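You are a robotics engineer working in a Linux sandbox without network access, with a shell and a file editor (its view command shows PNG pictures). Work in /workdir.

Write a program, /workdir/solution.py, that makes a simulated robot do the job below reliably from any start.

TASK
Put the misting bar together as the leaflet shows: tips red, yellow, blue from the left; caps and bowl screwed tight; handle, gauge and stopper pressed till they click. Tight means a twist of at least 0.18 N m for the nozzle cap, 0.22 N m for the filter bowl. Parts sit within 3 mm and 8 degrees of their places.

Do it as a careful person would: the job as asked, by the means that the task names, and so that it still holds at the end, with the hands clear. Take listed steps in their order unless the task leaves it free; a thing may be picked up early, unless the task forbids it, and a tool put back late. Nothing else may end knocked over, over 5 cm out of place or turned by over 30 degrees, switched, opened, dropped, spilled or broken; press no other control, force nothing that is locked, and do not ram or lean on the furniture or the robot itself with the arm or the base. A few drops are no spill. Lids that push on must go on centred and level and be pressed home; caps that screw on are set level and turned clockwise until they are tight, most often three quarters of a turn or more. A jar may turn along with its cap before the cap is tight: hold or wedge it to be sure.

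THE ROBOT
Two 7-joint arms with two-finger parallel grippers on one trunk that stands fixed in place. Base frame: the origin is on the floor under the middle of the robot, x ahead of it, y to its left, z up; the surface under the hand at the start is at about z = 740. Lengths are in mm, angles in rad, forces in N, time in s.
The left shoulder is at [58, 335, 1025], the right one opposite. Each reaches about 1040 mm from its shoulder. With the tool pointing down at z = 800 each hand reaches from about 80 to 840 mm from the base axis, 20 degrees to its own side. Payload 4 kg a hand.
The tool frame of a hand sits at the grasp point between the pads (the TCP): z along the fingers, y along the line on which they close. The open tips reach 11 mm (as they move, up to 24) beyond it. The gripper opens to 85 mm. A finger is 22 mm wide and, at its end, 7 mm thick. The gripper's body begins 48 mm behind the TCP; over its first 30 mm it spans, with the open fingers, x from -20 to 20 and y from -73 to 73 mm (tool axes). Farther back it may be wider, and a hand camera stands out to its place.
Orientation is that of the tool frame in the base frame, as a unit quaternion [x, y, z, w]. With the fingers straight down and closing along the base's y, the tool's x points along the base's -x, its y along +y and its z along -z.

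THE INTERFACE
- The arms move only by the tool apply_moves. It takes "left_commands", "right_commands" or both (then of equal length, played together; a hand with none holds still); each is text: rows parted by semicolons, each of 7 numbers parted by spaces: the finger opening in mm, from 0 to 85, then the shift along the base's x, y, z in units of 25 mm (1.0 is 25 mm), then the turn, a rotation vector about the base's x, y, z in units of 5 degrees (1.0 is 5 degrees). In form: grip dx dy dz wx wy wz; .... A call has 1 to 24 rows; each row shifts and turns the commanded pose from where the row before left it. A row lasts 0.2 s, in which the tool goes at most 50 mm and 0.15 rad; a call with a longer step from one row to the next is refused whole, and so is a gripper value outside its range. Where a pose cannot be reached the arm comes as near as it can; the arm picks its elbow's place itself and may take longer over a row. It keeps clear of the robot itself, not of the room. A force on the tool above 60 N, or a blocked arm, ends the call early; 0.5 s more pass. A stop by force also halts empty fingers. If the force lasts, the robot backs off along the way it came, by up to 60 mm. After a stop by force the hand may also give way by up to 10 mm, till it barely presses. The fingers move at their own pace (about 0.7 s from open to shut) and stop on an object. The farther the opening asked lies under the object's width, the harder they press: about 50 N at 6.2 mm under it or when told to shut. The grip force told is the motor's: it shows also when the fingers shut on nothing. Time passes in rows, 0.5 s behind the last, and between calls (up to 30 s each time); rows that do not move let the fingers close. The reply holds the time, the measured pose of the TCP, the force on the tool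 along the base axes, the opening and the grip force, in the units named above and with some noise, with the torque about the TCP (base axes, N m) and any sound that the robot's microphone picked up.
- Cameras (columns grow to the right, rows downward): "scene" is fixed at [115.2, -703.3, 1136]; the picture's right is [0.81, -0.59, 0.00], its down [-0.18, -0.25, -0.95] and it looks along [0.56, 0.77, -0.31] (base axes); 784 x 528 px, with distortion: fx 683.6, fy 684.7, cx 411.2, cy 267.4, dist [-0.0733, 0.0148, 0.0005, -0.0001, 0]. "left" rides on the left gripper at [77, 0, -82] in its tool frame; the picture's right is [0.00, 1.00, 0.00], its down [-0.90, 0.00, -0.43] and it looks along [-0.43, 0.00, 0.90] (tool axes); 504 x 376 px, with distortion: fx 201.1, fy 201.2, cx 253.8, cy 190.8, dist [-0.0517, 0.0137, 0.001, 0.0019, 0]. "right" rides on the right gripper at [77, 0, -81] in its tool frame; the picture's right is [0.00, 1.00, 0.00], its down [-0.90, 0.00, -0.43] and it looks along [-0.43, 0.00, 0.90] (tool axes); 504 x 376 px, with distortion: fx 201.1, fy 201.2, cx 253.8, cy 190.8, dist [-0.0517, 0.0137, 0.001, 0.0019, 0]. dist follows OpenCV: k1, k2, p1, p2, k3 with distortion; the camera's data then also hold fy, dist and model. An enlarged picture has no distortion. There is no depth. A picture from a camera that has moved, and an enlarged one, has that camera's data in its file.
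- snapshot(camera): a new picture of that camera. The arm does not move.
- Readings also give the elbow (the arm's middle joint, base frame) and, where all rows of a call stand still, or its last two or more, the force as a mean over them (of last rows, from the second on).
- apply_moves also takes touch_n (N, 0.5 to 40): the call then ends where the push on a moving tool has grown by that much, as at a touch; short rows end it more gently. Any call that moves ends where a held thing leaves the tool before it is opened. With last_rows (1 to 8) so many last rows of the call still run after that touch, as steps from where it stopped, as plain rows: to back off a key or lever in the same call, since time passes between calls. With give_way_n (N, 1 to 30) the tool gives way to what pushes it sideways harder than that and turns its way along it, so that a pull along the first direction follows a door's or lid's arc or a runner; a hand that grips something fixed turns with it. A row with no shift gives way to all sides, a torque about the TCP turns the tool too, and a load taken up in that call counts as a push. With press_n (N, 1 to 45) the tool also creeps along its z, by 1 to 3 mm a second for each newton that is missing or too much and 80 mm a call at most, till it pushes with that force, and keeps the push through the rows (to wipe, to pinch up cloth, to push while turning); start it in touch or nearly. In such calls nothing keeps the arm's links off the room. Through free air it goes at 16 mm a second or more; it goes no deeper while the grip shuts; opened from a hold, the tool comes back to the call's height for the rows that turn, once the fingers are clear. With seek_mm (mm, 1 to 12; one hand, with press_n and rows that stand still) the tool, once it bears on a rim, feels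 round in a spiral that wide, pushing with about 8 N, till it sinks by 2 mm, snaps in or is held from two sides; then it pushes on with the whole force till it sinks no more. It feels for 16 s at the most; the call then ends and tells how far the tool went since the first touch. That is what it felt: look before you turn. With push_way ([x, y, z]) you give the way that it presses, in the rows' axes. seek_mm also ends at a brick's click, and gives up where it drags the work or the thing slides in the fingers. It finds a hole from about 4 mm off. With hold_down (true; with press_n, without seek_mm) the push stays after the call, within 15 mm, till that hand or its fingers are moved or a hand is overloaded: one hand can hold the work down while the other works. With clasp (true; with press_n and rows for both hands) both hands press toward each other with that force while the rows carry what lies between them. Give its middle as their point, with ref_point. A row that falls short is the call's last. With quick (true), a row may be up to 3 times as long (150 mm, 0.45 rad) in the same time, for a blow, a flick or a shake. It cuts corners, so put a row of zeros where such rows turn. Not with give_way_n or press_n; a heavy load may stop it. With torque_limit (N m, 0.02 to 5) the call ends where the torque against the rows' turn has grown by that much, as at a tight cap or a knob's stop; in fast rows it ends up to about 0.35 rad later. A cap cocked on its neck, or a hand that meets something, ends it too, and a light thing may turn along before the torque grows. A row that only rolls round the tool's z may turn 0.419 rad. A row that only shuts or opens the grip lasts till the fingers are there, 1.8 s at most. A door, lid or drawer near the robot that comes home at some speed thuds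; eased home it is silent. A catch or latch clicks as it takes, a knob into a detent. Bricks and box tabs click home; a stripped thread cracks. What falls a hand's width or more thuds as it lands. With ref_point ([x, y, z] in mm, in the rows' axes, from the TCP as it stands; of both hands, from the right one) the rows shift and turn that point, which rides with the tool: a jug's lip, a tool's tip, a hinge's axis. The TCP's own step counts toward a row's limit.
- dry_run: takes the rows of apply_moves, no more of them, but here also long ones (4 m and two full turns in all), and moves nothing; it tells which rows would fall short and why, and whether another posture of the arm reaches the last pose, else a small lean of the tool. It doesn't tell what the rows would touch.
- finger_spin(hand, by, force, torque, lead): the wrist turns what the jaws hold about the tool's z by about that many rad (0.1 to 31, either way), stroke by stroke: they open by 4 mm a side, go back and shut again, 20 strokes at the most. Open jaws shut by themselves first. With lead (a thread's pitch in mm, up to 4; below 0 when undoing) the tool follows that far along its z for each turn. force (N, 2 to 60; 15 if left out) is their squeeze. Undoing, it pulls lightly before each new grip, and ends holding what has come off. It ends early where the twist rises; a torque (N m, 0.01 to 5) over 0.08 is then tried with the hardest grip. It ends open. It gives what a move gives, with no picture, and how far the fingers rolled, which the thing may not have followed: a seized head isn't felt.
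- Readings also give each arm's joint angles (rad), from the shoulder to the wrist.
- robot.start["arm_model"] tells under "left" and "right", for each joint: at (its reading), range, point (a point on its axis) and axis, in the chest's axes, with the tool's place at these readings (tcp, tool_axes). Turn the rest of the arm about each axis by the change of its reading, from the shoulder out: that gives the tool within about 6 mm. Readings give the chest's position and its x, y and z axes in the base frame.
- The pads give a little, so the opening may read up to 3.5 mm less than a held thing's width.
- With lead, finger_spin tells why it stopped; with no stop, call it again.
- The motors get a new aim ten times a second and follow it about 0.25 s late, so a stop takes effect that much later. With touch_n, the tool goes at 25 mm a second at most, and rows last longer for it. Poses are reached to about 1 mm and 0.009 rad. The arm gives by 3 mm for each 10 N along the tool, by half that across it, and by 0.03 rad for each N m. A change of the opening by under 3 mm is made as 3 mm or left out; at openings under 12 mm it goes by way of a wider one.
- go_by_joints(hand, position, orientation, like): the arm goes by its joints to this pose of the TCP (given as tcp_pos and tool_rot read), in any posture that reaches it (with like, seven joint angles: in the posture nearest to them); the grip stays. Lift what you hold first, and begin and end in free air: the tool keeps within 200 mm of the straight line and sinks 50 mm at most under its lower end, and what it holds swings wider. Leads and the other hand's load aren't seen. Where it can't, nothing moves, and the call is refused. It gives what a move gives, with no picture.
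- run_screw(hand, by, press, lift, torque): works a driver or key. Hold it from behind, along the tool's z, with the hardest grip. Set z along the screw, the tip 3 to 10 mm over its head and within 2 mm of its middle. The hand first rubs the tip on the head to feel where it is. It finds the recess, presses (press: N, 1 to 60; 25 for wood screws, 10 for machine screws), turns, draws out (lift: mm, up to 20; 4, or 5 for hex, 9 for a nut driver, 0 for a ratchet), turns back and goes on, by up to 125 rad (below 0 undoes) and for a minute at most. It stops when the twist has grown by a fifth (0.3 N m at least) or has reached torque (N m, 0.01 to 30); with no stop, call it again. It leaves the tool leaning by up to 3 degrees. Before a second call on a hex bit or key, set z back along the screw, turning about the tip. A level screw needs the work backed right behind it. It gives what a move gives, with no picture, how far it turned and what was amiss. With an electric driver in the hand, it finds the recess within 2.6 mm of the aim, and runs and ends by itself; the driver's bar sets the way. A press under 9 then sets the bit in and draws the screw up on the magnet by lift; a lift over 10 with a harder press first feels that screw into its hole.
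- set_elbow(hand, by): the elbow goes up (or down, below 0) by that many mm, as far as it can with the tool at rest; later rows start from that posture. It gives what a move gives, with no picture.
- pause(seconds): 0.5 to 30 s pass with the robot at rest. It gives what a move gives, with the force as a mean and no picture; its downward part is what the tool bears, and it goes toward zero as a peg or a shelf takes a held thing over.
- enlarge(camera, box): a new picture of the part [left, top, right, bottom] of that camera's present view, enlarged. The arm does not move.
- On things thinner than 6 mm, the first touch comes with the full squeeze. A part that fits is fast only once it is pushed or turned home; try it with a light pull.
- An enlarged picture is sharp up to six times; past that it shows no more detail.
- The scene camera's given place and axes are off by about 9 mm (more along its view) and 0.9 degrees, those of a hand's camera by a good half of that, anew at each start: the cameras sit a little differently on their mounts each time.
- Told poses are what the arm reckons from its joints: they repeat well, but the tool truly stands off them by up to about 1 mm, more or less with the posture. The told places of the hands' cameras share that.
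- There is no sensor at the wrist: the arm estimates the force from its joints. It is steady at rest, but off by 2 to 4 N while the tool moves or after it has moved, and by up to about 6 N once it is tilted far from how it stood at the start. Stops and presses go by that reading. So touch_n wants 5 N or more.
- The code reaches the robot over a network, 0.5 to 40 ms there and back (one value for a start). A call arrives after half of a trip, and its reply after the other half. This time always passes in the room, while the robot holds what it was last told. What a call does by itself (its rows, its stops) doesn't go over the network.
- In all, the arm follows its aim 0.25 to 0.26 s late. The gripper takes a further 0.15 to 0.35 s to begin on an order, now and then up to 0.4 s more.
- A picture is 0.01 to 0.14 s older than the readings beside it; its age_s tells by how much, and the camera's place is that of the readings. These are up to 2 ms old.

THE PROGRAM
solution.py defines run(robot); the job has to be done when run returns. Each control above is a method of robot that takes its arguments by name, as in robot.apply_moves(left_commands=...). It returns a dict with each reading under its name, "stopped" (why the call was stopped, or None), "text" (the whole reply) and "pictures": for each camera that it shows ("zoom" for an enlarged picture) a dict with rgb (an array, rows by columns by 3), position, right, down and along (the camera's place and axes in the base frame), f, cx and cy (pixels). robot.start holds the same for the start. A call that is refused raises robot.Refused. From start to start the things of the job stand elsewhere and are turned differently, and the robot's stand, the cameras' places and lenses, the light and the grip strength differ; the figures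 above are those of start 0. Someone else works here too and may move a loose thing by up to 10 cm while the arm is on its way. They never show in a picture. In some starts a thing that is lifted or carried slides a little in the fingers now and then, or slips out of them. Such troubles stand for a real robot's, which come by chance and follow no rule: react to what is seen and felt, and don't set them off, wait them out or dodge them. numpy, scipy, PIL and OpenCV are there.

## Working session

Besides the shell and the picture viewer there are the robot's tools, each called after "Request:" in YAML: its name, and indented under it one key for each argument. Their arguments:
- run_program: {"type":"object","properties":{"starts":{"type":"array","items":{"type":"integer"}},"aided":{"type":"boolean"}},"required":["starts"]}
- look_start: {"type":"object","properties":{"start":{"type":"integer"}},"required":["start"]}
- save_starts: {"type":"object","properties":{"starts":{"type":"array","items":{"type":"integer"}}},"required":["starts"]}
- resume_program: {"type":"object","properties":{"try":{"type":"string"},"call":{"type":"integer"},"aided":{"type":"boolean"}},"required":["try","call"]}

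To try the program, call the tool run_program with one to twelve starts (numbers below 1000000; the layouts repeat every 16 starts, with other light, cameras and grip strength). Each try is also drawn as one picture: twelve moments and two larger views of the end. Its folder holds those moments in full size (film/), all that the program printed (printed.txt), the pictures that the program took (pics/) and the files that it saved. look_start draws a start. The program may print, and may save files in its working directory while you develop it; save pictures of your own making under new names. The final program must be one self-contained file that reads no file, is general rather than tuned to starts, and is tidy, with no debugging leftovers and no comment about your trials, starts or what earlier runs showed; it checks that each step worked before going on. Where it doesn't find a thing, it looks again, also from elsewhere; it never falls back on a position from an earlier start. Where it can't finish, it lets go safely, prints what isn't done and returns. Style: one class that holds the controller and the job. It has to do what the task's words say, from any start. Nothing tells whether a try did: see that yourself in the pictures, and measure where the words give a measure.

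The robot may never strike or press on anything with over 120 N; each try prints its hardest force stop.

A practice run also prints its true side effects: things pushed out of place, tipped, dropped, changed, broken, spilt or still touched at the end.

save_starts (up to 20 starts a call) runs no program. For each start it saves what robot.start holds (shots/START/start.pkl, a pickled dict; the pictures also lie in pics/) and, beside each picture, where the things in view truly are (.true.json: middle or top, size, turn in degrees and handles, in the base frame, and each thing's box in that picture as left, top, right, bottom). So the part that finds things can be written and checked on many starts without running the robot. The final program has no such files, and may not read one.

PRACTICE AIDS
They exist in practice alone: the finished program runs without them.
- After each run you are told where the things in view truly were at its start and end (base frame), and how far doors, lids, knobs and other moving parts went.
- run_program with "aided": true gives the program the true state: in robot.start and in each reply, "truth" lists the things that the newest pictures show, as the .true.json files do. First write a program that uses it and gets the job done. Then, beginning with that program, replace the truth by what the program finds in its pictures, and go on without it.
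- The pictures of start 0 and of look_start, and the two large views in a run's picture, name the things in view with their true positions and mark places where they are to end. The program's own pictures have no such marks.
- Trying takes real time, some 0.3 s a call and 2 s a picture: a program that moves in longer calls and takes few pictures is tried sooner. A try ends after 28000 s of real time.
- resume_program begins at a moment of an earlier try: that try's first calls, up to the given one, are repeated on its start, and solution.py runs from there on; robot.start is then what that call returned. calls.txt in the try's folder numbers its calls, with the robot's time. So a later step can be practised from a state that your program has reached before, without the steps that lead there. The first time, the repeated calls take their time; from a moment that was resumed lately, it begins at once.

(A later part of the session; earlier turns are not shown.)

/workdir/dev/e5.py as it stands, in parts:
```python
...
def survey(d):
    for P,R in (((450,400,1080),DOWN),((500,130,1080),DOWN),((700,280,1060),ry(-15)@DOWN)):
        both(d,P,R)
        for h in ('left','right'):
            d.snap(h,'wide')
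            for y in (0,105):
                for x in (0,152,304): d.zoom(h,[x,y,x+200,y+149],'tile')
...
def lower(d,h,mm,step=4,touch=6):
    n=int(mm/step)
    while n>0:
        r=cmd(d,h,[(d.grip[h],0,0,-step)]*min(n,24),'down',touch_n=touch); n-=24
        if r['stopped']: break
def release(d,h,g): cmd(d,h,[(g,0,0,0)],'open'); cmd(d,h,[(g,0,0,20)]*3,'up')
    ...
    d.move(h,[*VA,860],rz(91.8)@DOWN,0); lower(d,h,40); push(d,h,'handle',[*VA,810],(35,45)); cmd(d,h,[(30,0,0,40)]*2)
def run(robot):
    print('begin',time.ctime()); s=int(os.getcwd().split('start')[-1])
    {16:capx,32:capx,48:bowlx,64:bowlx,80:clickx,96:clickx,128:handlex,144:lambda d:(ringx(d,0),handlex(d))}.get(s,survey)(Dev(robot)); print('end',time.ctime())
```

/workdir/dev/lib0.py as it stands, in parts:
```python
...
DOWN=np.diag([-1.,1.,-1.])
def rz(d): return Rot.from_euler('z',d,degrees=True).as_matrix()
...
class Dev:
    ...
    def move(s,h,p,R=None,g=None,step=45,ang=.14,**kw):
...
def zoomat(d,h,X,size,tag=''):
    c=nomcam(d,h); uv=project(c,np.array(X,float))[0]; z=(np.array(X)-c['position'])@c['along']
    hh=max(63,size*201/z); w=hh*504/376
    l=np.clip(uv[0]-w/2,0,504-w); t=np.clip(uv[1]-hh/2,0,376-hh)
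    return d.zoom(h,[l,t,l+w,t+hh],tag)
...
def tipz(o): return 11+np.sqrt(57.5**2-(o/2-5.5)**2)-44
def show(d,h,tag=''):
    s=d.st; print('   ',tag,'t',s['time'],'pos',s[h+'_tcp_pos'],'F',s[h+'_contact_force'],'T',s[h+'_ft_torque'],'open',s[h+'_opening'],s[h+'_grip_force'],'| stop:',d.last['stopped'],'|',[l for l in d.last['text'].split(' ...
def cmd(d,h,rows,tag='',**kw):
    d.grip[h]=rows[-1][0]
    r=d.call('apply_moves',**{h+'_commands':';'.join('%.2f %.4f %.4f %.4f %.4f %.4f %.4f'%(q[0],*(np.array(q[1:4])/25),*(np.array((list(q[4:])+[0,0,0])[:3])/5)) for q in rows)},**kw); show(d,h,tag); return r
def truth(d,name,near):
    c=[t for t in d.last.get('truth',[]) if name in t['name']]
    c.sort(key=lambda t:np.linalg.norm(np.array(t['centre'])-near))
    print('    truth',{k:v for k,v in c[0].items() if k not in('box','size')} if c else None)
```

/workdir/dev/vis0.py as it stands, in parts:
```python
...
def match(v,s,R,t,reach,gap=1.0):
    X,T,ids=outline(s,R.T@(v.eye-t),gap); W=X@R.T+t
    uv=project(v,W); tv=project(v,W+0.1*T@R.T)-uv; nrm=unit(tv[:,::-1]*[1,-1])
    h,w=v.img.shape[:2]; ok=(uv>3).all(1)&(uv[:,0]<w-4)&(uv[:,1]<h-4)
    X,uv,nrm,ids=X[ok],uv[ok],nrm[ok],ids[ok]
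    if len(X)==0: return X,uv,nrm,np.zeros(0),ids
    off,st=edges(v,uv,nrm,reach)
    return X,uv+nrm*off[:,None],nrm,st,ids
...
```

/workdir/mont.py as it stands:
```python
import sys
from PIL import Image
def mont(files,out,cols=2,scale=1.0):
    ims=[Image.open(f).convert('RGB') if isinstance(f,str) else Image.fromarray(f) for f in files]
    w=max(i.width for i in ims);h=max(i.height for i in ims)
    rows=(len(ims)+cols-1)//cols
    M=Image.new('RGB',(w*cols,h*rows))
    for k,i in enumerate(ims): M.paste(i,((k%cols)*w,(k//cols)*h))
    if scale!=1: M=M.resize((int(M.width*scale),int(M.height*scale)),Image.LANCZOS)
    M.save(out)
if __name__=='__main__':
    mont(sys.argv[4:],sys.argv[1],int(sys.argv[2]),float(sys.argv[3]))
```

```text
49.4  399.4 1081.2] [ 449.9 -400.8 1080.3] [-0.857, 0.323, -0.934, 1.496, 0.257, 1.452, 3.061] [0.412, 0.236, 0.771, 1.536, -0.166, 1.438, -2.775]
pic 0 left wide (376, 504, 3) f 201.1 real 1.4
pic 1 left tile (376, 504, 3) f 471.4 real 1.3
pic 2 left tile (376, 504, 3) f 477.1 real 1.3
pic 3 left tile (376, 504, 3) f 477.7 real 1.2
pic 4 left tile (376, 504, 3) f 471.0 real 1.2
pic 5 left tile (376, 504, 3) f 495.7 real 1.0
pic 6 left tile (376, 504, 3) f 480.6 real 1.1
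pic 7 right wide (376, 504, 3) f 201.1 real 1.0
pic 8 right tile (376, 504, 3) f 471.4 real 1.3
pic 9 right tile (376, 504, 3) f 477.1 real 1.1
pic 10 right tile (376, 504, 3) f 477.7 real 1.1
pic 11 right tile (376, 504, 3) f 471.0 real 3.6
pic 12 right tile (376, 504, 3) f 495.7 real 1.2
pic 13 right tile (376, 504, 3) f 480.6 real 1.1
[ 500.   130.  1078.5] [ 500.8 -129.3 1080.4] [-0.047, 0.548, -0.873, 1.199, 0.412, 1.571, 2.391] [1.082, 0.637, 1.302, 1.244, -0.614, 1.679, -3.06]
pic 14 left wide (376, 504, 3) f 201.1 real 2.0
pic 15 left tile (376, 504, 3) f 471.4 real 1.2
pic 16 left tile (376, 504, 3) f 477.1 real 1.5
pic 17 left tile (376, 504, 3) f 477.7 real 1.2
pic 18 left tile (376, 504, 3) f 471.0 real 1.9
pic 19 left tile (376, 504, 3) f 495.7 real 1.3
pic 20 left tile (376, 504, 3) f 480.6 real 1.4
pic 21 right wide (376, 504, 3) f 201.1 real 1.5
pic 22 right tile (376, 504, 3) f 471.4 real 1.2
pic 23 right tile (376, 504, 3) f 477.1 real 1.5
pic 24 right tile (376, 504, 3) f 477.7 real 1.4
pic 25 right tile (376, 504, 3) f 471.0 real 1.3
pic 26 right tile (376, 504, 3) f 495.7 real 1.3
pic 27 right tile (376, 504, 3) f 480.6 real 1.3
[ 700.2  280.4 1059.6] [ 699.5 -278.7 1060.1] [-0.237, 0.737, -0.794, 0.948, 0.599, 1.374, 2.756] [0.553, 0.798, 1.18, 0.991, -0.824, 1.48, -2.798]
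pic 28 left wide (376, 504, 3) f 201.1 real 1.4
pic 29 left tile (376, 504, 3) f 471.4 real 1.5
pic 30 left tile (376, 504, 3) f 477.1 real 1.5
pic 31 left tile (376, 504, 3) f 477.7 real 1.3
pic 32 left tile (376, 504, 3) f 471.0 real 1.3
pic 33 left tile (376, 504, 3) f 495.7 real 1.5
pic 34 left tile (376, 504, 3) f 480.6 real 1.7
pic 35 right wide (376, 504, 3) f 201.1 real 2.2
pic 36 right tile (376, 504, 3) f 471.4 real 1.7
pic 37 right tile (376, 504, 3) f 477.1 real 1.5
pic 38 right tile (376, 504, 3) f 477.7 real 1.6
pic 39 right tile (376, 504, 3) f 471.0 real 2.0
pic 40 right tile (376, 504, 3) f 495.7 real 1.2
pic 41 right tile (376, 504, 3) f 480.6 real 1.1
end Sun Jan  3 12:25:02 2027

start 115: the program ran to its end; ended at 11 s after 45 calls; force stops 0; side effects: none; picture: runs/008_start115/film.png
truly, at the start (base frame, mm): nozzle strainer middle [489.0, -144.0, 754.0], turned -41.0 degrees; nozzle strainer middle [751.0, -10.0, 754.0], turned -52.0 degrees; nozzle strainer middle [571.0, -329.0, 754.0], turned -48.0 degrees; red spray tip middle [596.0, -268.0, 748.0], turned -163.0 degrees; yellow spray tip middle [719.0, -51.0, 752.0], turned -169.0 degrees; blue spray tip middle [808.0, -315.0, 752.0], turned 54.0 degrees; sealing ring middle [758.0, 280.0, 776.0], turned -92.0 degrees; filter cartridge middle [563.0, 254.0, 769.0], turned 30.0 degrees; nozzle cap middle [846.0, -151.0, 752.0], turned -127.0 degrees; nozzle cap middle [536.0, -246.0, 752.0], turned -161.0 degrees; nozzle cap middle [481.0, 53.0, 752.0], turned -99.0 degrees; filter bowl middle [488.0, 331.0, 764.0], turned 71.0 degrees; valve handle middle [524.0, 163.0, 749.0], turned 58.0 degrees; pressure gauge middle [768.0, 46.0, 761.0], turned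 86.0 degrees; drain stopper middle [701.0, 70.0, 747.0], turned 29.0 degrees; green spray tip middle [709.0, -171.0, 770.0], turned -93.0 degrees
truly, at the end (base frame, mm): nozzle strainer middle [489.0, -144.0, 754.0], turned -41.0 degrees; nozzle strainer middle [751.0, -10.0, 754.0], turned -52.0 degrees; nozzle strainer middle [571.0, -329.0, 754.0], turned -48.0 degrees; red spray tip middle [596.0, -268.0, 748.0], turned -163.0 degrees; yellow spray tip middle [719.0, -51.0, 752.0], turned -169.0 degrees; blue spray tip middle [808.0, -315.0, 752.0], turned 54.0 degrees; sealing ring middle [758.0, 280.0, 776.0], turned -92.0 degrees; filter cartridge middle [563.0, 254.0, 769.0], turned 30.0 degrees; nozzle cap middle [846.0, -151.0, 752.0], turned -127.0 degrees; nozzle cap middle [536.0, -246.0, 752.0], turned -161.0 degrees; nozzle cap middle [481.0, 53.0, 752.0], turned -99.0 degrees; filter bowl middle [488.0, 331.0, 764.0], turned 71.0 degrees; valve handle middle [524.0, 163.0, 749.0], turned 58.0 degrees; pressure gauge middle [768.0, 46.0, 761.0], turned 86.0 degrees; drain stopper middle [701.0, 70.0, 747.0], turned 29.0 degrees; green spray tip middle [709.0, -171.0, 770.0], turned -93.0 degrees
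449.8  400.4 1080.1] [ 450.2 -400.5 1080. ] [-0.878, 0.337, -0.97, 1.496, 0.276, 1.456, 3.044] [-0.929, 0.368, -1.07, 1.494, 0.323, 1.468, 2.997]
pic 0 left wide (376, 504, 3) f 201.1 real 1.3
pic 1 left tile (376, 504, 3) f 471.4 real 1.7
pic 2 left tile (376, 504, 3) f 477.1 real 1.1
pic 3 left tile (376, 504, 3) f 477.7 real 1.0
pic 4 left tile (376, 504, 3) f 471.0 real 1.6
pic 5 left tile (376, 504, 3) f 495.7 real 1.3
pic 6 left tile (376, 504, 3) f 480.6 real 1.4
pic 7 right wide (376, 504, 3) f 201.1 real 1.4
pic 8 right tile (376, 504, 3) f 471.4 real 0.9
pic 9 right tile (376, 504, 3) f 477.1 real 1.3
pic 10 right tile (376, 504, 3) f 477.7 real 1.5
pic 11 right tile (376, 504, 3) f 471.0 real 1.0
pic 12 right tile (376, 504, 3) f 495.7 real 1.6
pic 13 right tile (376, 504, 3) f 480.6 real 1.3
[ 500.3  129.8 1080. ] [ 499.7 -129.8 1079.7] [-0.056, 0.553, -0.894, 1.197, 0.422, 1.576, 2.384] [-0.073, 0.571, -0.948, 1.194, 0.454, 1.59, 2.358]
pic 14 left wide (376, 504, 3) f 201.1 real 1.4
pic 15 left tile (376, 504, 3) f 471.4 real 1.3
pic 16 left tile (376, 504, 3) f 477.1 real 1.1
pic 17 left tile (376, 504, 3) f 477.7 real 1.1
pic 18 left tile (376, 504, 3) f 471.0 real 1.3
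pic 19 left tile (376, 504, 3) f 495.7 real 1.5
pic 20 left tile (376, 504, 3) f 480.6 real 1.5
pic 21 right wide (376, 504, 3) f 201.1 real 1.3
pic 22 right tile (376, 504, 3) f 471.4 real 1.2
pic 23 right tile (376, 504, 3) f 477.1 real 1.3
pic 24 right tile (376, 504, 3) f 477.7 real 1.2
pic 25 right tile (376, 504, 3) f 471.0 real 0.9
pic 26 right tile (376, 504, 3) f 495.7 real 1.1
pic 27 right tile (376, 504, 3) f 480.6 real 1.2
[ 699.9  278.8 1060.5] [ 700.  -279.6 1060.1] [-0.241, 0.742, -0.812, 0.944, 0.611, 1.382, 2.747] [-0.26, 0.757, -0.866, 0.941, 0.649, 1.396, 2.737]
pic 28 left wide (376, 504, 3) f 201.1 real 0.9
pic 29 left tile (376, 504, 3) f 471.4 real 1.2
pic 30 left tile (376, 504, 3) f 477.1 real 1.2
pic 31 left tile (376, 504, 3) f 477.7 real 1.3
pic 32 left tile (376, 504, 3) f 471.0 real 1.3
pic 33 left tile (376, 504, 3) f 495.7 real 1.2
pic 34 left tile (376, 504, 3) f 480.6 real 1.3
pic 35 right wide (376, 504, 3) f 201.1 real 1.4
pic 36 right tile (376, 504, 3) f 471.4 real 1.8
pic 37 right tile (376, 504, 3) f 477.1 real 1.0
pic 38 right tile (376, 504, 3) f 477.7 real 1.2
pic 39 right tile (376, 504, 3) f 471.0 real 1.2
pic 40 right tile (376, 504, 3) f 495.7 real 1.1
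pic 41 right tile (376, 504, 3) f 480.6 real 0.9
end Sun Jan  3 12:26:20 2027

start 116: the program ran to its end; ended at 11 s after 45 calls; force stops 0; side effects: none; picture: runs/008_start116/film.png
truly, at the start (base frame, mm): nozzle strainer middle [489.0, 84.0, 753.0], turned 161.0 degrees; nozzle strainer middle [483.0, -174.0, 754.0], turned -33.0 degrees; nozzle strainer middle [730.0, 170.0, 754.0], turned 150.0 degrees; red spray tip middle [690.0, -325.0, 752.0], turned -16.0 degrees; yellow spray tip middle [764.0, -120.0, 752.0], turned -172.0 degrees; blue spray tip middle [639.0, -361.0, 752.0], turned -102.0 degrees; sealing ring middle [637.0, 314.0, 776.0], turned -84.0 degrees; filter cartridge middle [520.0, 304.0, 769.0], turned 76.0 degrees; nozzle cap middle [350.0, -113.0, 752.0], turned -35.0 degrees; nozzle cap middle [289.0, -178.0, 752.0], turned 88.0 degrees; nozzle cap middle [459.0, -63.0, 752.0], turned -82.0 degrees; filter bowl middle [757.0, 406.0, 764.0], turned 146.0 degrees; valve handle middle [719.0, 304.0, 749.0], turned 10.0 degrees; pressure gauge middle [438.0, 64.0, 761.0], turned -161.0 degrees; drain stopper middle [443.0, 159.0, 747.0], turned 7.0 degrees; gauge holder middle [644.0, 246.0, 758.0], turned -84.0 degrees
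truly, at the end (base frame, mm): nozzle strainer middle [489.0, 84.0, 753.0], turned 161.0 degrees; nozzle strainer middle [483.0, -174.0, 754.0], turned -33.0 degrees; nozzle strainer middle [730.0, 170.0, 754.0], turned 150.0 degrees; red spray tip middle [690.0, -325.0, 752.0], turned -16.0 degrees; yellow spray tip middle [764.0, -120.0, 752.0], turned -172.0 degrees; blue spray tip middle [639.0, -361.0, 752.0], turned -102.0 degrees; sealing ring middle [637.0, 314.0, 776.0], turned -84.0 degrees; filter cartridge middle [520.0, 304.0, 769.0], turned 76.0 degrees; nozzle cap middle [350.0, -113.0, 752.0], turned -35.0 degrees; nozzle cap middle [289.0, -178.0, 752.0], turned 88.0 degrees; nozzle cap middle [459.0, -63.0, 752.0], turned -82.0 degrees; filter bowl middle [757.0, 406.0, 764.0], turned 146.0 degrees; valve handle middle [719.0, 304.0, 749.0], turned 10.0 degrees; pressure gauge middle [438.0, 64.0, 761.0], turned -161.0 degrees; drain stopper middle [443.0, 159.0, 747.0], turned 7.0 degrees; gauge holder middle [644.0, 246.0, 758.0], turned -84.0 degrees
.5  400.6 1080.3] [ 449.9 -399.7 1079.8] [-1.014, 0.789, -1.761, 1.491, 0.791, 1.763, 2.508] [-0.869, 0.333, -0.962, 1.496, 0.272, 1.452, 3.044]
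pic 0 left wide (376, 504, 3) f 201.1 real 0.9
pic 1 left tile (376, 504, 3) f 471.4 real 1.0
pic 2 left tile (376, 504, 3) f 477.1 real 1.0
pic 3 left tile (376, 504, 3) f 477.7 real 1.1
pic 4 left tile (376, 504, 3) f 471.0 real 1.2
pic 5 left tile (376, 504, 3) f 495.7 real 0.8
pic 6 left tile (376, 504, 3) f 480.6 real 0.9
pic 7 right wide (376, 504, 3) f 201.1 real 1.3
pic 8 right tile (376, 504, 3) f 471.4 real 1.5
pic 9 right tile (376, 504, 3) f 477.1 real 0.9
pic 10 right tile (376, 504, 3) f 477.7 real 1.1
pic 11 right tile (376, 504, 3) f 471.0 real 1.5
pic 12 right tile (376, 504, 3) f 495.7 real 2.6
pic 13 right tile (376, 504, 3) f 480.6 real 1.2
[ 500.5  129.2 1079.6] [ 500.9 -128.9 1079.6] [-0.185, 0.771, -1.422, 1.189, 0.775, 1.745, 2.128] [-0.047, 0.557, -0.887, 1.19, 0.421, 1.581, 2.384]
pic 14 left wide (376, 504, 3) f 201.1 real 1.7
pic 15 left tile (376, 504, 3) f 471.4 real 1.3
pic 16 left tile (376, 504, 3) f 477.1 real 1.3
pic 17 left tile (376, 504, 3) f 477.7 real 0.9
pic 18 left tile (376, 504, 3) f 471.0 real 1.2
pic 19 left tile (376, 504, 3) f 495.7 real 1.3
pic 20 left tile (376, 504, 3) f 480.6 real 1.9
pic 21 right wide (376, 504, 3) f 201.1 real 1.1
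pic 22 right tile (376, 504, 3) f 471.4 real 1.3
pic 23 right tile (376, 504, 3) f 477.1 real 1.3
pic 24 right tile (376, 504, 3) f 477.7 real 1.5
pic 25 right tile (376, 504, 3) f 471.0 real 1.5
pic 26 right tile (376, 504, 3) f 495.7 real 1.3
pic 27 right tile (376, 504, 3) f 480.6 real 1.1
[ 700.1  280.3 1059.7] [ 700.6 -281.7 1059.7] [-0.354, 0.929, -1.372, 0.935, 1.079, 1.578, 2.571] [-0.248, 0.745, -0.813, 0.939, 0.606, 1.384, 2.759]
pic 28 left wide (376, 504, 3) f 201.1 real 1.5
pic 29 left tile (376, 504, 3) f 471.4 real 1.7
pic 30 left tile (376, 504, 3) f 477.1 real 1.6
pic 31 left tile (376, 504, 3) f 477.7 real 1.4
pic 32 left tile (376, 504, 3) f 471.0 real 1.6
pic 33 left tile (376, 504, 3) f 495.7 real 1.3
pic 34 left tile (376, 504, 3) f 480.6 real 1.2
pic 35 right wide (376, 504, 3) f 201.1 real 1.5
pic 36 right tile (376, 504, 3) f 471.4 real 1.5
pic 37 right tile (376, 504, 3) f 477.1 real 1.4
pic 38 right tile (376, 504, 3) f 477.7 real 1.3
pic 39 right tile (376, 504, 3) f 471.0 real 1.6
pic 40 right tile (376, 504, 3) f 495.7 real 1.2
pic 41 right tile (376, 504, 3) f 480.6 real 1.3
end Sun Jan  3 12:24:57 2027
```

```bash
cd /workdir && cat > pq.py <<'EOF'
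import sys,re
for f in sys.argv[2:]:
    print('==',f); out=''
    for l in open(f'runs/{f}/printed.txt'):
        m=re.match(r'\s+(.*?) t ([\d.]+) pos \[(.*?)\] F \[(.*?)\] T \[(.*?)\] open ([\d.]+) ([\d.]+) \| stop: (.*?) \|(.*)',l)
        if m and re.search(sys.argv[1],m[1]):
            out+='\n%s z%s Fz%s Tz%s o%s/%s %s %s'%(m[1],m[3].split(', ')[2],m[4].split(', ')[2],m[5].split(', ')[2],m[6],m[7],'' if m[8]=='None' else m[8][11:17]+m[8].split('):')[-1][:22],' '.join(re.findall(r'heard: [\w ,]+',m[9]))); last=True
        elif m: last=False
        elif l.startswith('    truth') and last:
            t=eval(l[10:]); out+=t and ' -> %s yaw%d t%d %s'%([int(v) for v in t['centre'][:2]],t['yaw'],t['tilt'],int(t['foot_top_z'][0])) or ''
        elif 'left the tool' in l: out+='\nLOST '+l[:40]
    print(out)
EOF
python3 pq.py 'roll|fine|hard|rest' 008_start16 008_start48; python3 pq.py 'roll' 008_start32 008_start64
```

```text
== 008_start16

roll z836.0 Fz3.8 Tz0.07 o32.0/16.8   -> [594, -84] yaw-98 t0 802
roll z831.7 Fz3.9 Tz0.08 o32.0/17.0   -> [594, -84] yaw-26 t0 801
roll z829.1 Fz3.4 Tz0.11 o32.0/16.6   -> [594, -84] yaw46 t0 799
roll z826.8 Fz1.2 Tz0.0 o32.8/19.0 row 21 the torque grew by th  -> [594, -84] yaw177 t0 798
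rest z826.8 Fz0.7 Tz0.02 o32.8/19.5  
rest z826.5 Fz-2.0 Tz-0.06 o46.7/0.0   -> [594, -84] yaw177 t0 798
fine z826.7 Fz0.0 Tz-0.1 o33.3/19.6   -> [594, -84] yaw177 t0 798
fine z826.6 Fz1.0 Tz-0.17 o32.8/19.2   -> [594, -84] yaw177 t0 798
fine z826.7 Fz0.2 Tz-0.03 o32.0/17.2   -> [594, -84] yaw177 t0 798
fine z826.7 Fz0.6 Tz0.27 o32.0/17.5   -> [594, -84] yaw176 t0 798
fine z826.6 Fz0.2 Tz0.02 o32.8/18.9   -> [594, -84] yaw175 t0 798
fine z826.5 Fz0.8 Tz0.23 o32.8/19.7   -> [594, -84] yaw174 t0 798
hard z826.7 Fz2.5 Tz0.33 o33.3/43.7   -> [594, -84] yaw173 t0 798
hard z826.7 Fz1.9 Tz0.46 o33.6/43.9   -> [594, -84] yaw171 t0 798
hard z826.7 Fz2.5 Tz0.45 o33.6/43.9   -> [594, -84] yaw170 t0 798
hard z826.7 Fz1.6 Tz0.27 o33.3/42.3   -> [594, -84] yaw170 t0 798
hard z826.8 Fz1.0 Tz0.24 o32.3/39.1   -> [594, -84] yaw170 t0 798
hard z826.9 Fz1.3 Tz0.39 o32.0/38.4   -> [594, -84] yaw168 t0 798
hard z826.8 Fz2.9 Tz0.34 o32.3/39.6   -> [594, -84] yaw164 t0 798
hard z826.8 Fz2.2 Tz0.51 o32.8/41.1   -> [594, -84] yaw162 t0 798
hard z826.7 Fz1.2 Tz0.4 o33.3/43.3   -> [594, -84] yaw161 t0 798
hard z826.6 Fz0.2 Tz0.4 o33.6/43.6   -> [594, -84] yaw160 t0 798
== 008_start48

LOST move left [706.  384.  813.3] err [-0.2 
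roll z876.5 Fz3.1 Tz0.04 o46.2/18.4   -> [582, 281] yaw-78 t0 804
roll z873.8 Fz5.0 Tz-0.02 o46.9/21.4   -> [582, 281] yaw-6 t0 802
roll z870.7 Fz5.4 Tz0.02 o46.9/22.5   -> [582, 281] yaw66 t0 801
roll z868.1 Fz0.6 Tz-0.14 o46.9/22.3 row 19 the torque grew by th  -> [582, 281] yaw-145 t0 800
rest z868.1 Fz0.0 Tz-0.16 o46.9/22.1  
rest z867.8 Fz0.2 Tz-0.01 o59.8/0.0   -> [582, 281] yaw-145 t0 800
fine z868.1 Fz1.8 Tz0.21 o45.9/17.6   -> [582, 281] yaw-145 t0 800
fine z868.1 Fz1.2 Tz0.24 o45.9/17.2   -> [582, 281] yaw-148 t0 800
fine z868.1 Fz2.3 Tz0.4 o45.9/17.1   -> [582, 281] yaw-150 t0 800
fine z868.0 Fz0.0 Tz0.55 o46.2/18.2   -> [582, 281] yaw-150 t0 800
fine z868.0 Fz1.9 Tz0.46 o46.9/19.3   -> [582, 281] yaw-150 t0 800
fine z868.1 Fz1.6 Tz0.36 o46.9/19.8   -> [582, 281] yaw-150 t0 800
hard z868.1 Fz0.4 Tz0.44 o46.9/35.8   -> [582, 281] yaw-150 t0 800
hard z868.2 Fz1.2 Tz0.49 o45.9/33.5   -> [582, 281] yaw-150 t0 800
hard z868.3 Fz0.9 Tz1.09 o46.2/34.0   -> [582, 281] yaw-150 t0 800
hard z868.2 Fz-0.5 Tz0.77 o46.9/36.6   -> [582, 281] yaw-150 t0 800
hard z868.5 Fz0.5 Tz0.65 o46.9/36.7   -> [582, 281] yaw-150 t0 800
hard z868.5 Fz1.1 Tz0.31 o46.2/34.6   -> [582, 281] yaw-150 t0 800
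hard z868.4 Fz2.2 Tz1.21 o45.9/33.9   -> [582, 281] yaw-150 t0 800
hard z868.4 Fz1.6 Tz0.85 o46.9/36.5   -> [582, 281] yaw-150 t0 800
hard z868.3 Fz2.2 Tz0.83 o46.9/36.7   -> [582, 281] yaw-150 t0 800
hard z868.6 Fz0.6 Tz0.52 o46.2/35.0   -> [582, 281] yaw-150 t0 800
== 008_start32

roll z835.4 Fz4.8 Tz0.09 o32.9/20.6   -> [594, -84] yaw-105 t0 802
roll z831.7 Fz3.2 Tz0.02 o32.9/20.4   -> [594, -84] yaw-32 t0 801
roll z827.8 Fz4.2 Tz0.12 o32.6/20.3   -> [594, -84] yaw42 t0 799
roll z824.3 Fz1.2 Tz-0.09 o31.8/20.0 row 20 the torque grew by th  -> [594, -84] yaw-179 t0 798
== 008_start64

LOST move left [706.  384.  813.3] err [ 0.1 
roll z875.9 Fz4.1 Tz0.06 o46.8/40.6   -> [582, 281] yaw-88 t0 804
roll z872.9 Fz4.7 Tz-0.11 o46.8/40.3   -> [582, 281] yaw-17 t0 802
roll z869.8 Fz4.4 Tz0.17 o46.0/28.3   -> [582, 281] yaw55 t0 801
roll z866.3 Fz2.1 Tz-0.22 o46.0/34.7 row 19 the torque grew by th  -> [582, 281] yaw-155 t0 800
```

```bash
cd /workdir && python3 pq.py 'close|down|press|^$' 008_start80 008_start96 008_start128 | cut -c1-130 | grep -v "469"; python3 pq.py 'close|down|up|^$' 008_start144 008_start48 | cut -c1-130 | head -32
```

```text
== 008_start80

close z790.2 Fz-0.8 Tz0.03 o41.4/46.0  
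 z809.7 Fz1.0 Tz0.04 o41.4/46.4  
down z839.7 Fz0.9 Tz0.01 o41.4/46.5 row 7  the force on the tool 
press 15 z839.3 Fz14.9 Tz0.0 o41.4/46.3   -> [587, 138] yaw-89 t1 789
press 22 z839.2 Fz21.5 Tz0.01 o41.4/46.6   -> [587, 138] yaw-89 t1 789
press 28 z837.7 Fz25.4 Tz0.11 o41.4/46.3  heard: snap -> [587, 139] yaw-89 t1 788
press 34 z831.9 Fz29.0 Tz0.09 o41.1/43.1   -> [587, 139] yaw-92 t0 788
 z874.1 Fz1.5 Tz-0.04 o0.0/33.7  
down z854.4 Fz2.2 Tz0.05 o0.0/33.6 row 7  the force on the tool 
press 35 z854.3 Fz35.5 Tz0.04 o0.0/36.7   -> [587, 139] yaw-92 t0 788
press 45 z854.2 Fz45.1 Tz0.02 o0.0/37.0   -> [587, 139] yaw-92 t0 788
 z907.3 Fz-1.6 Tz0.04 o30.0/0.0  
close z766.1 Fz-1.7 Tz0.08 o15.2/17.7  
 z787.1 Fz-1.2 Tz0.02 o15.2/17.8  
down z766.0 Fz0.7 Tz0.09 o15.2/17.1 row 7  the force on the tool 
down z909.3 Fz0.2 Tz0.26 o0.0/37.6  
down z828.5 Fz1.1 Tz0.07 o0.0/37.9 row 15 the force on the tool 
 z881.5 Fz-0.4 Tz-0.05 o30.0/0.0  
== 008_start96

close z790.0 Fz3.8 Tz-0.11 o9.4/45.1  
 z808.7 Fz1.4 Tz-0.01 o9.4/44.9  
down z854.2 Fz2.9 Tz0.05 o9.4/44.4 row 4  the force on the tool 
press 15 z854.2 Fz14.6 Tz0.01 o9.4/44.5   -> [578, 139] yaw-43 t180 804
press 22 z854.2 Fz22.3 Tz0.0 o9.4/44.9   -> [578, 139] yaw-43 t180 804
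press 28 z854.2 Fz29.3 Tz-0.02 o9.4/44.9   -> [578, 139] yaw-43 t180 804
press 34 z854.2 Fz34.1 Tz-0.07 o9.4/45.1   -> [578, 139] yaw-43 t180 804
 z895.2 Fz0.0 Tz-0.07 o0.0/32.1  
down z828.3 Fz3.4 Tz0.04 o0.0/32.2 row 19 the force on the tool 
press 35 z828.2 Fz35.5 Tz0.03 o0.0/32.3   -> [543, 138] yaw-129 t31 726
press 45 z828.2 Fz45.0 Tz0.04 o0.0/32.5   -> [543, 138] yaw-129 t31 726
 z882.7 Fz1.7 Tz0.02 o30.1/0.0  
close z766.2 Fz2.0 Tz-0.06 o15.0/16.3  
 z786.4 Fz0.9 Tz0.03 o15.0/16.9  
down z766.2 Fz2.4 Tz0.16 o15.0/16.5 row 7  the force on the tool 
down z825.1 Fz-1.6 Tz0.41 o0.0/36.8 row 19 the force on the tool 
down z827.5 Fz1.4 Tz0.05 o0.0/26.6 row 16 the force on the tool 
 z879.6 Fz-0.2 Tz0.06 o30.1/0.1  
== 008_start128

close z769.3 Fz0.0 Tz-0.05 o15.8/43.6  
 z788.2 Fz-0.7 Tz0.02 o15.8/43.9  
down z824.6 Fz2.5 Tz0.09 o15.8/44.2 row 10 the force on the tool 
press 10 z824.5 Fz9.7 Tz0.11 o15.8/43.2   -> [585, 206] yaw-88 t0 795
press 16 z824.4 Fz16.7 Tz0.11 o15.8/43.8   -> [585, 206] yaw-88 t0 795
press 22 z823.5 Fz22.3 Tz-0.01 o15.8/44.0  heard: snap -> [584, 206] yaw-88 t0 794
press 28 z823.5 Fz27.5 Tz-0.03 o15.8/43.5   -> [584, 206] yaw-88 t0 794
press 34 z823.5 Fz34.4 Tz-0.02 o15.8/43.9   -> [584, 206] yaw-88 t0 794
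down z832.7 Fz2.2 Tz-0.01 o0.0/31.7 row 9  the force on the tool 
press 35 z832.5 Fz35.4 Tz-0.02 o0.0/34.4   -> [584, 206] yaw-88 t0 794
press 45 z832.4 Fz45.4 Tz-0.02 o0.0/33.5   -> [585, 206] yaw-88 t0 794
 z886.5 Fz-0.1 Tz0.08 o29.9/0.1  
== 008_start144

close z793.4 Fz0.6 Tz0.02 o49.0/40.4  
LOST move left [706.  384.  813.3] err [  0.7
 z802.6 Fz-0.1 Tz-0.05 o35.7/1.5 row 3  the held thing left t  -> [583, 279] yaw-162 t90 818
down z849.3 Fz-0.1 Tz-0.01 o3.7/36.7 row 3  the force on the tool  -> [582, 280] yaw-162 t90 818
up z909.5 Fz-0.3 Tz-0.04 o60.5/0.1   -> [582, 279] yaw-160 t90 818
close z769.0 Fz-1.0 Tz0.07 o0.0/29.1  
 z788.0 Fz-0.9 Tz-0.02 o0.0/29.6  
down z827.9 Fz0.3 Tz0.02 o0.0/29.2 row 9  the force on the tool 
up z867.8 Fz-1.6 Tz-0.04 o29.9/0.0   -> [740, 137] yaw-148 t0 740
down z827.6 Fz-0.3 Tz0.04 o0.0/33.6 row 10 the force on the tool 
 z880.2 Fz-1.6 Tz-0.01 o29.9/0.0  
== 008_start48

close z794.5 Fz1.3 Tz-0.08 o49.0/14.4  
LOST move left [706.  384.  813.3] err [-0.2 
 z803.4 Fz-0.3 Tz-0.11 o43.9/0.0 row 3  the held thing left t  -> [707, 384] yaw-95 t1 773
down z818.8 Fz2.3 Tz-0.03 o43.9/0.9 row 18 the force on the tool  -> [707, 384] yaw-95 t1 773
up z879.4 Fz0.9 Tz-0.15 o59.8/0.1   -> [707, 384] yaw-95 t1 773
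close z806.6 Fz0.0 Tz-0.08 o27.2/18.7  
 z826.1 Fz0.5 Tz-0.08 o27.2/18.4  
down z874.3 Fz1.2 Tz0.02 o27.2/18.0 row 8  the force on the tool 
up z934.9 Fz0.2 Tz-0.07 o45.6/0.1  
close z773.7 Fz0.9 Tz-0.03 o46.9/18.3   -> [540, 529] yaw-69 t91 764
down z773.8 Fz1.5 Tz-0.03 o46.9/17.9 row 7  the force on the tool 
up z833.1 Fz-0.2 Tz-0.13 o61.5/0.1  
close z769.0 Fz-1.7 Tz0.26 o46.2/18.1   -> [538, 534] yaw-70 t92 866 -> [583, 281] yaw-151 t2 886
down z875.3 Fz1.0 Tz-0.16 o45.9/17.0 row 8  the force on the tool  -> [582, 281] yaw-150 t0 806
up z928.1 Fz-0.1 Tz-0.06 o62.6/0.2  
```

```bash
cd /workdir && python3 mont.py v/a.png 3 0.8 runs/008_start48/p001.png runs/008_start64/p001.png runs/008_start144/p00{1,2,3,4}.png; grep -A8 "close" runs/008_start144/printed.txt | head -9 | cut -c1-200
```

```text
    close t 6.1 pos [705.5, 383.8, 793.4] F [1.4, 0.2, 0.6] T [0.09, 0.25, 0.02] open 49.0 40.4 | stop: None | ["left joints allow a turn about the tool's z of: [0.524, -6.283]"] real 5.7
pic 1 left closed (376, 504, 3) f 650.1 real 2.7
move left [706.  384.  813.3] err [  0.7  -0.1 -10.7] [0.   0.   0.28] F [-0.3, 0.4, -0.1] stopped stopped in row 3 (left hand): the held thing left the tool; the commanded pose is now the measured on
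     t 7.2 pos [706.7, 383.9, 802.6] F [-0.3, 0.4, -0.1] T [0.01, 0.1, -0.05] open 35.7 1.5 | stop: stopped in row 3 (left hand): the held thing left the tool; the commanded pose is now the measured o
move left [706 384 900] err [-0.1 -0.3  0.8] [-0.02  0.11  0.17] F [-2.8, -1.1, -1.5] stopped None t 8.3 real 5.1 []
move left [582.4 280.8 900. ] err [-1.   0.6 -1.1] [ 0.15 -0.21 -0.08] F [0.0, 0.3, -1.9] stopped None t 9.8 real 5.9 []
move left [582.4 280.8 848.3] err [ 1.6 -0.9  1. ] [ 0.23  0.04 -0.19] F [-2.2, 0.0, 1.4] stopped None t 10.7 real 4.2 []
pic 2 left  (376, 504, 3) f 611.2 real 1.3
    truth {'name': 'sealing ring', 'centre': [583.0, 279.0, 847.0], 'yaw': -162.0, 'tilt': 90, 'foot_top_z': [818.0, 876.0]}
```

View /workdir/v/a.png

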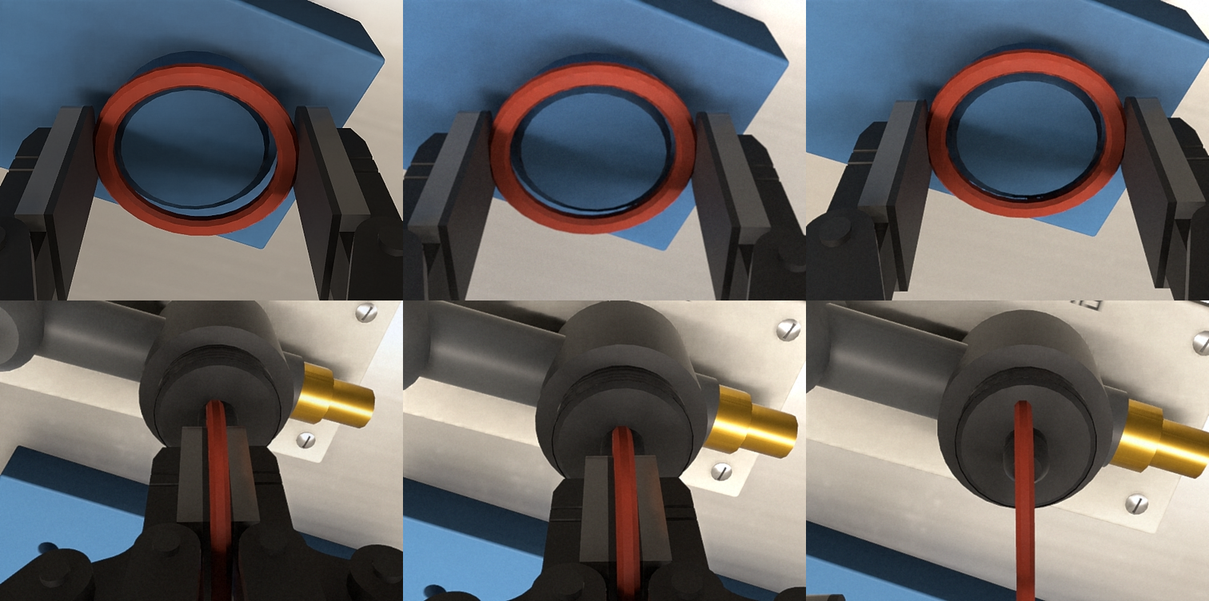

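```bash
cd /workdir && python3 - <<'EOF'
s=open('dev/e5.py').read()
s=s[:s.index('def run(robot)')]+'''
def ringy(d,depth,g,yaw,dx=0):
    h='left'; R=rz(yaw)@DOWN; xy=np.array([706,384.])+R[:2,0]*dx; z=778-depth+tipz(49); X=[706,384,776]
    d.move(h,[*xy,880],R,62); d.move(h,[*xy,z+25],R); d.move(h,[*xy,z],R,step=5,touch_n=6); show(d,h,'at'); cmd(d,h,[(g,0,0,0)],'close'); zoomat(d,h,X,70); truth(d,'ring',X)
    for i in range(4): cmd(d,h,[(g,0,0,2+i*2)],'lift'); zoomat(d,h,X,70); truth(d,'ring',X)
    d.move(h,[*xy,880],R); show(d,h,'lift'); d.move(h,[*FI,880],R); show(d,h,'lift'); zoomat(d,h,[*FI,860],80); truth(d,'ring',X)
    d.move(h,[*(FI+R[:2,0]*dx),z+42],R); lower(d,h,40,2); zoomat(d,h,[*FI,805],80); truth(d,'ring',X); release(d,h,60); zoomat(d,h,[*FI,805],80); truth(d,'ring',X)
def run(robot):
    sys.stdout=open('log.txt','w',buffering=1); s=int(os.getcwd().split('start')[-1]); d=Dev(robot)
    P={16:(12,45,20),32:(12,47.5,20),48:(12,0,20),64:(9,45,87),80:(12,45,87),96:(6,47.5,87)}
    ringy(d,*P[s]) if s in P else survey(d)
'''
open('dev/e6.py','w').write(s)
EOF
cat dev/lib0.py dev/e6.py > solution.py; sed -i "s#runs/{f}/printed.txt#runs/{f}/log.txt#" pq.py
```

```text
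(no output)
```

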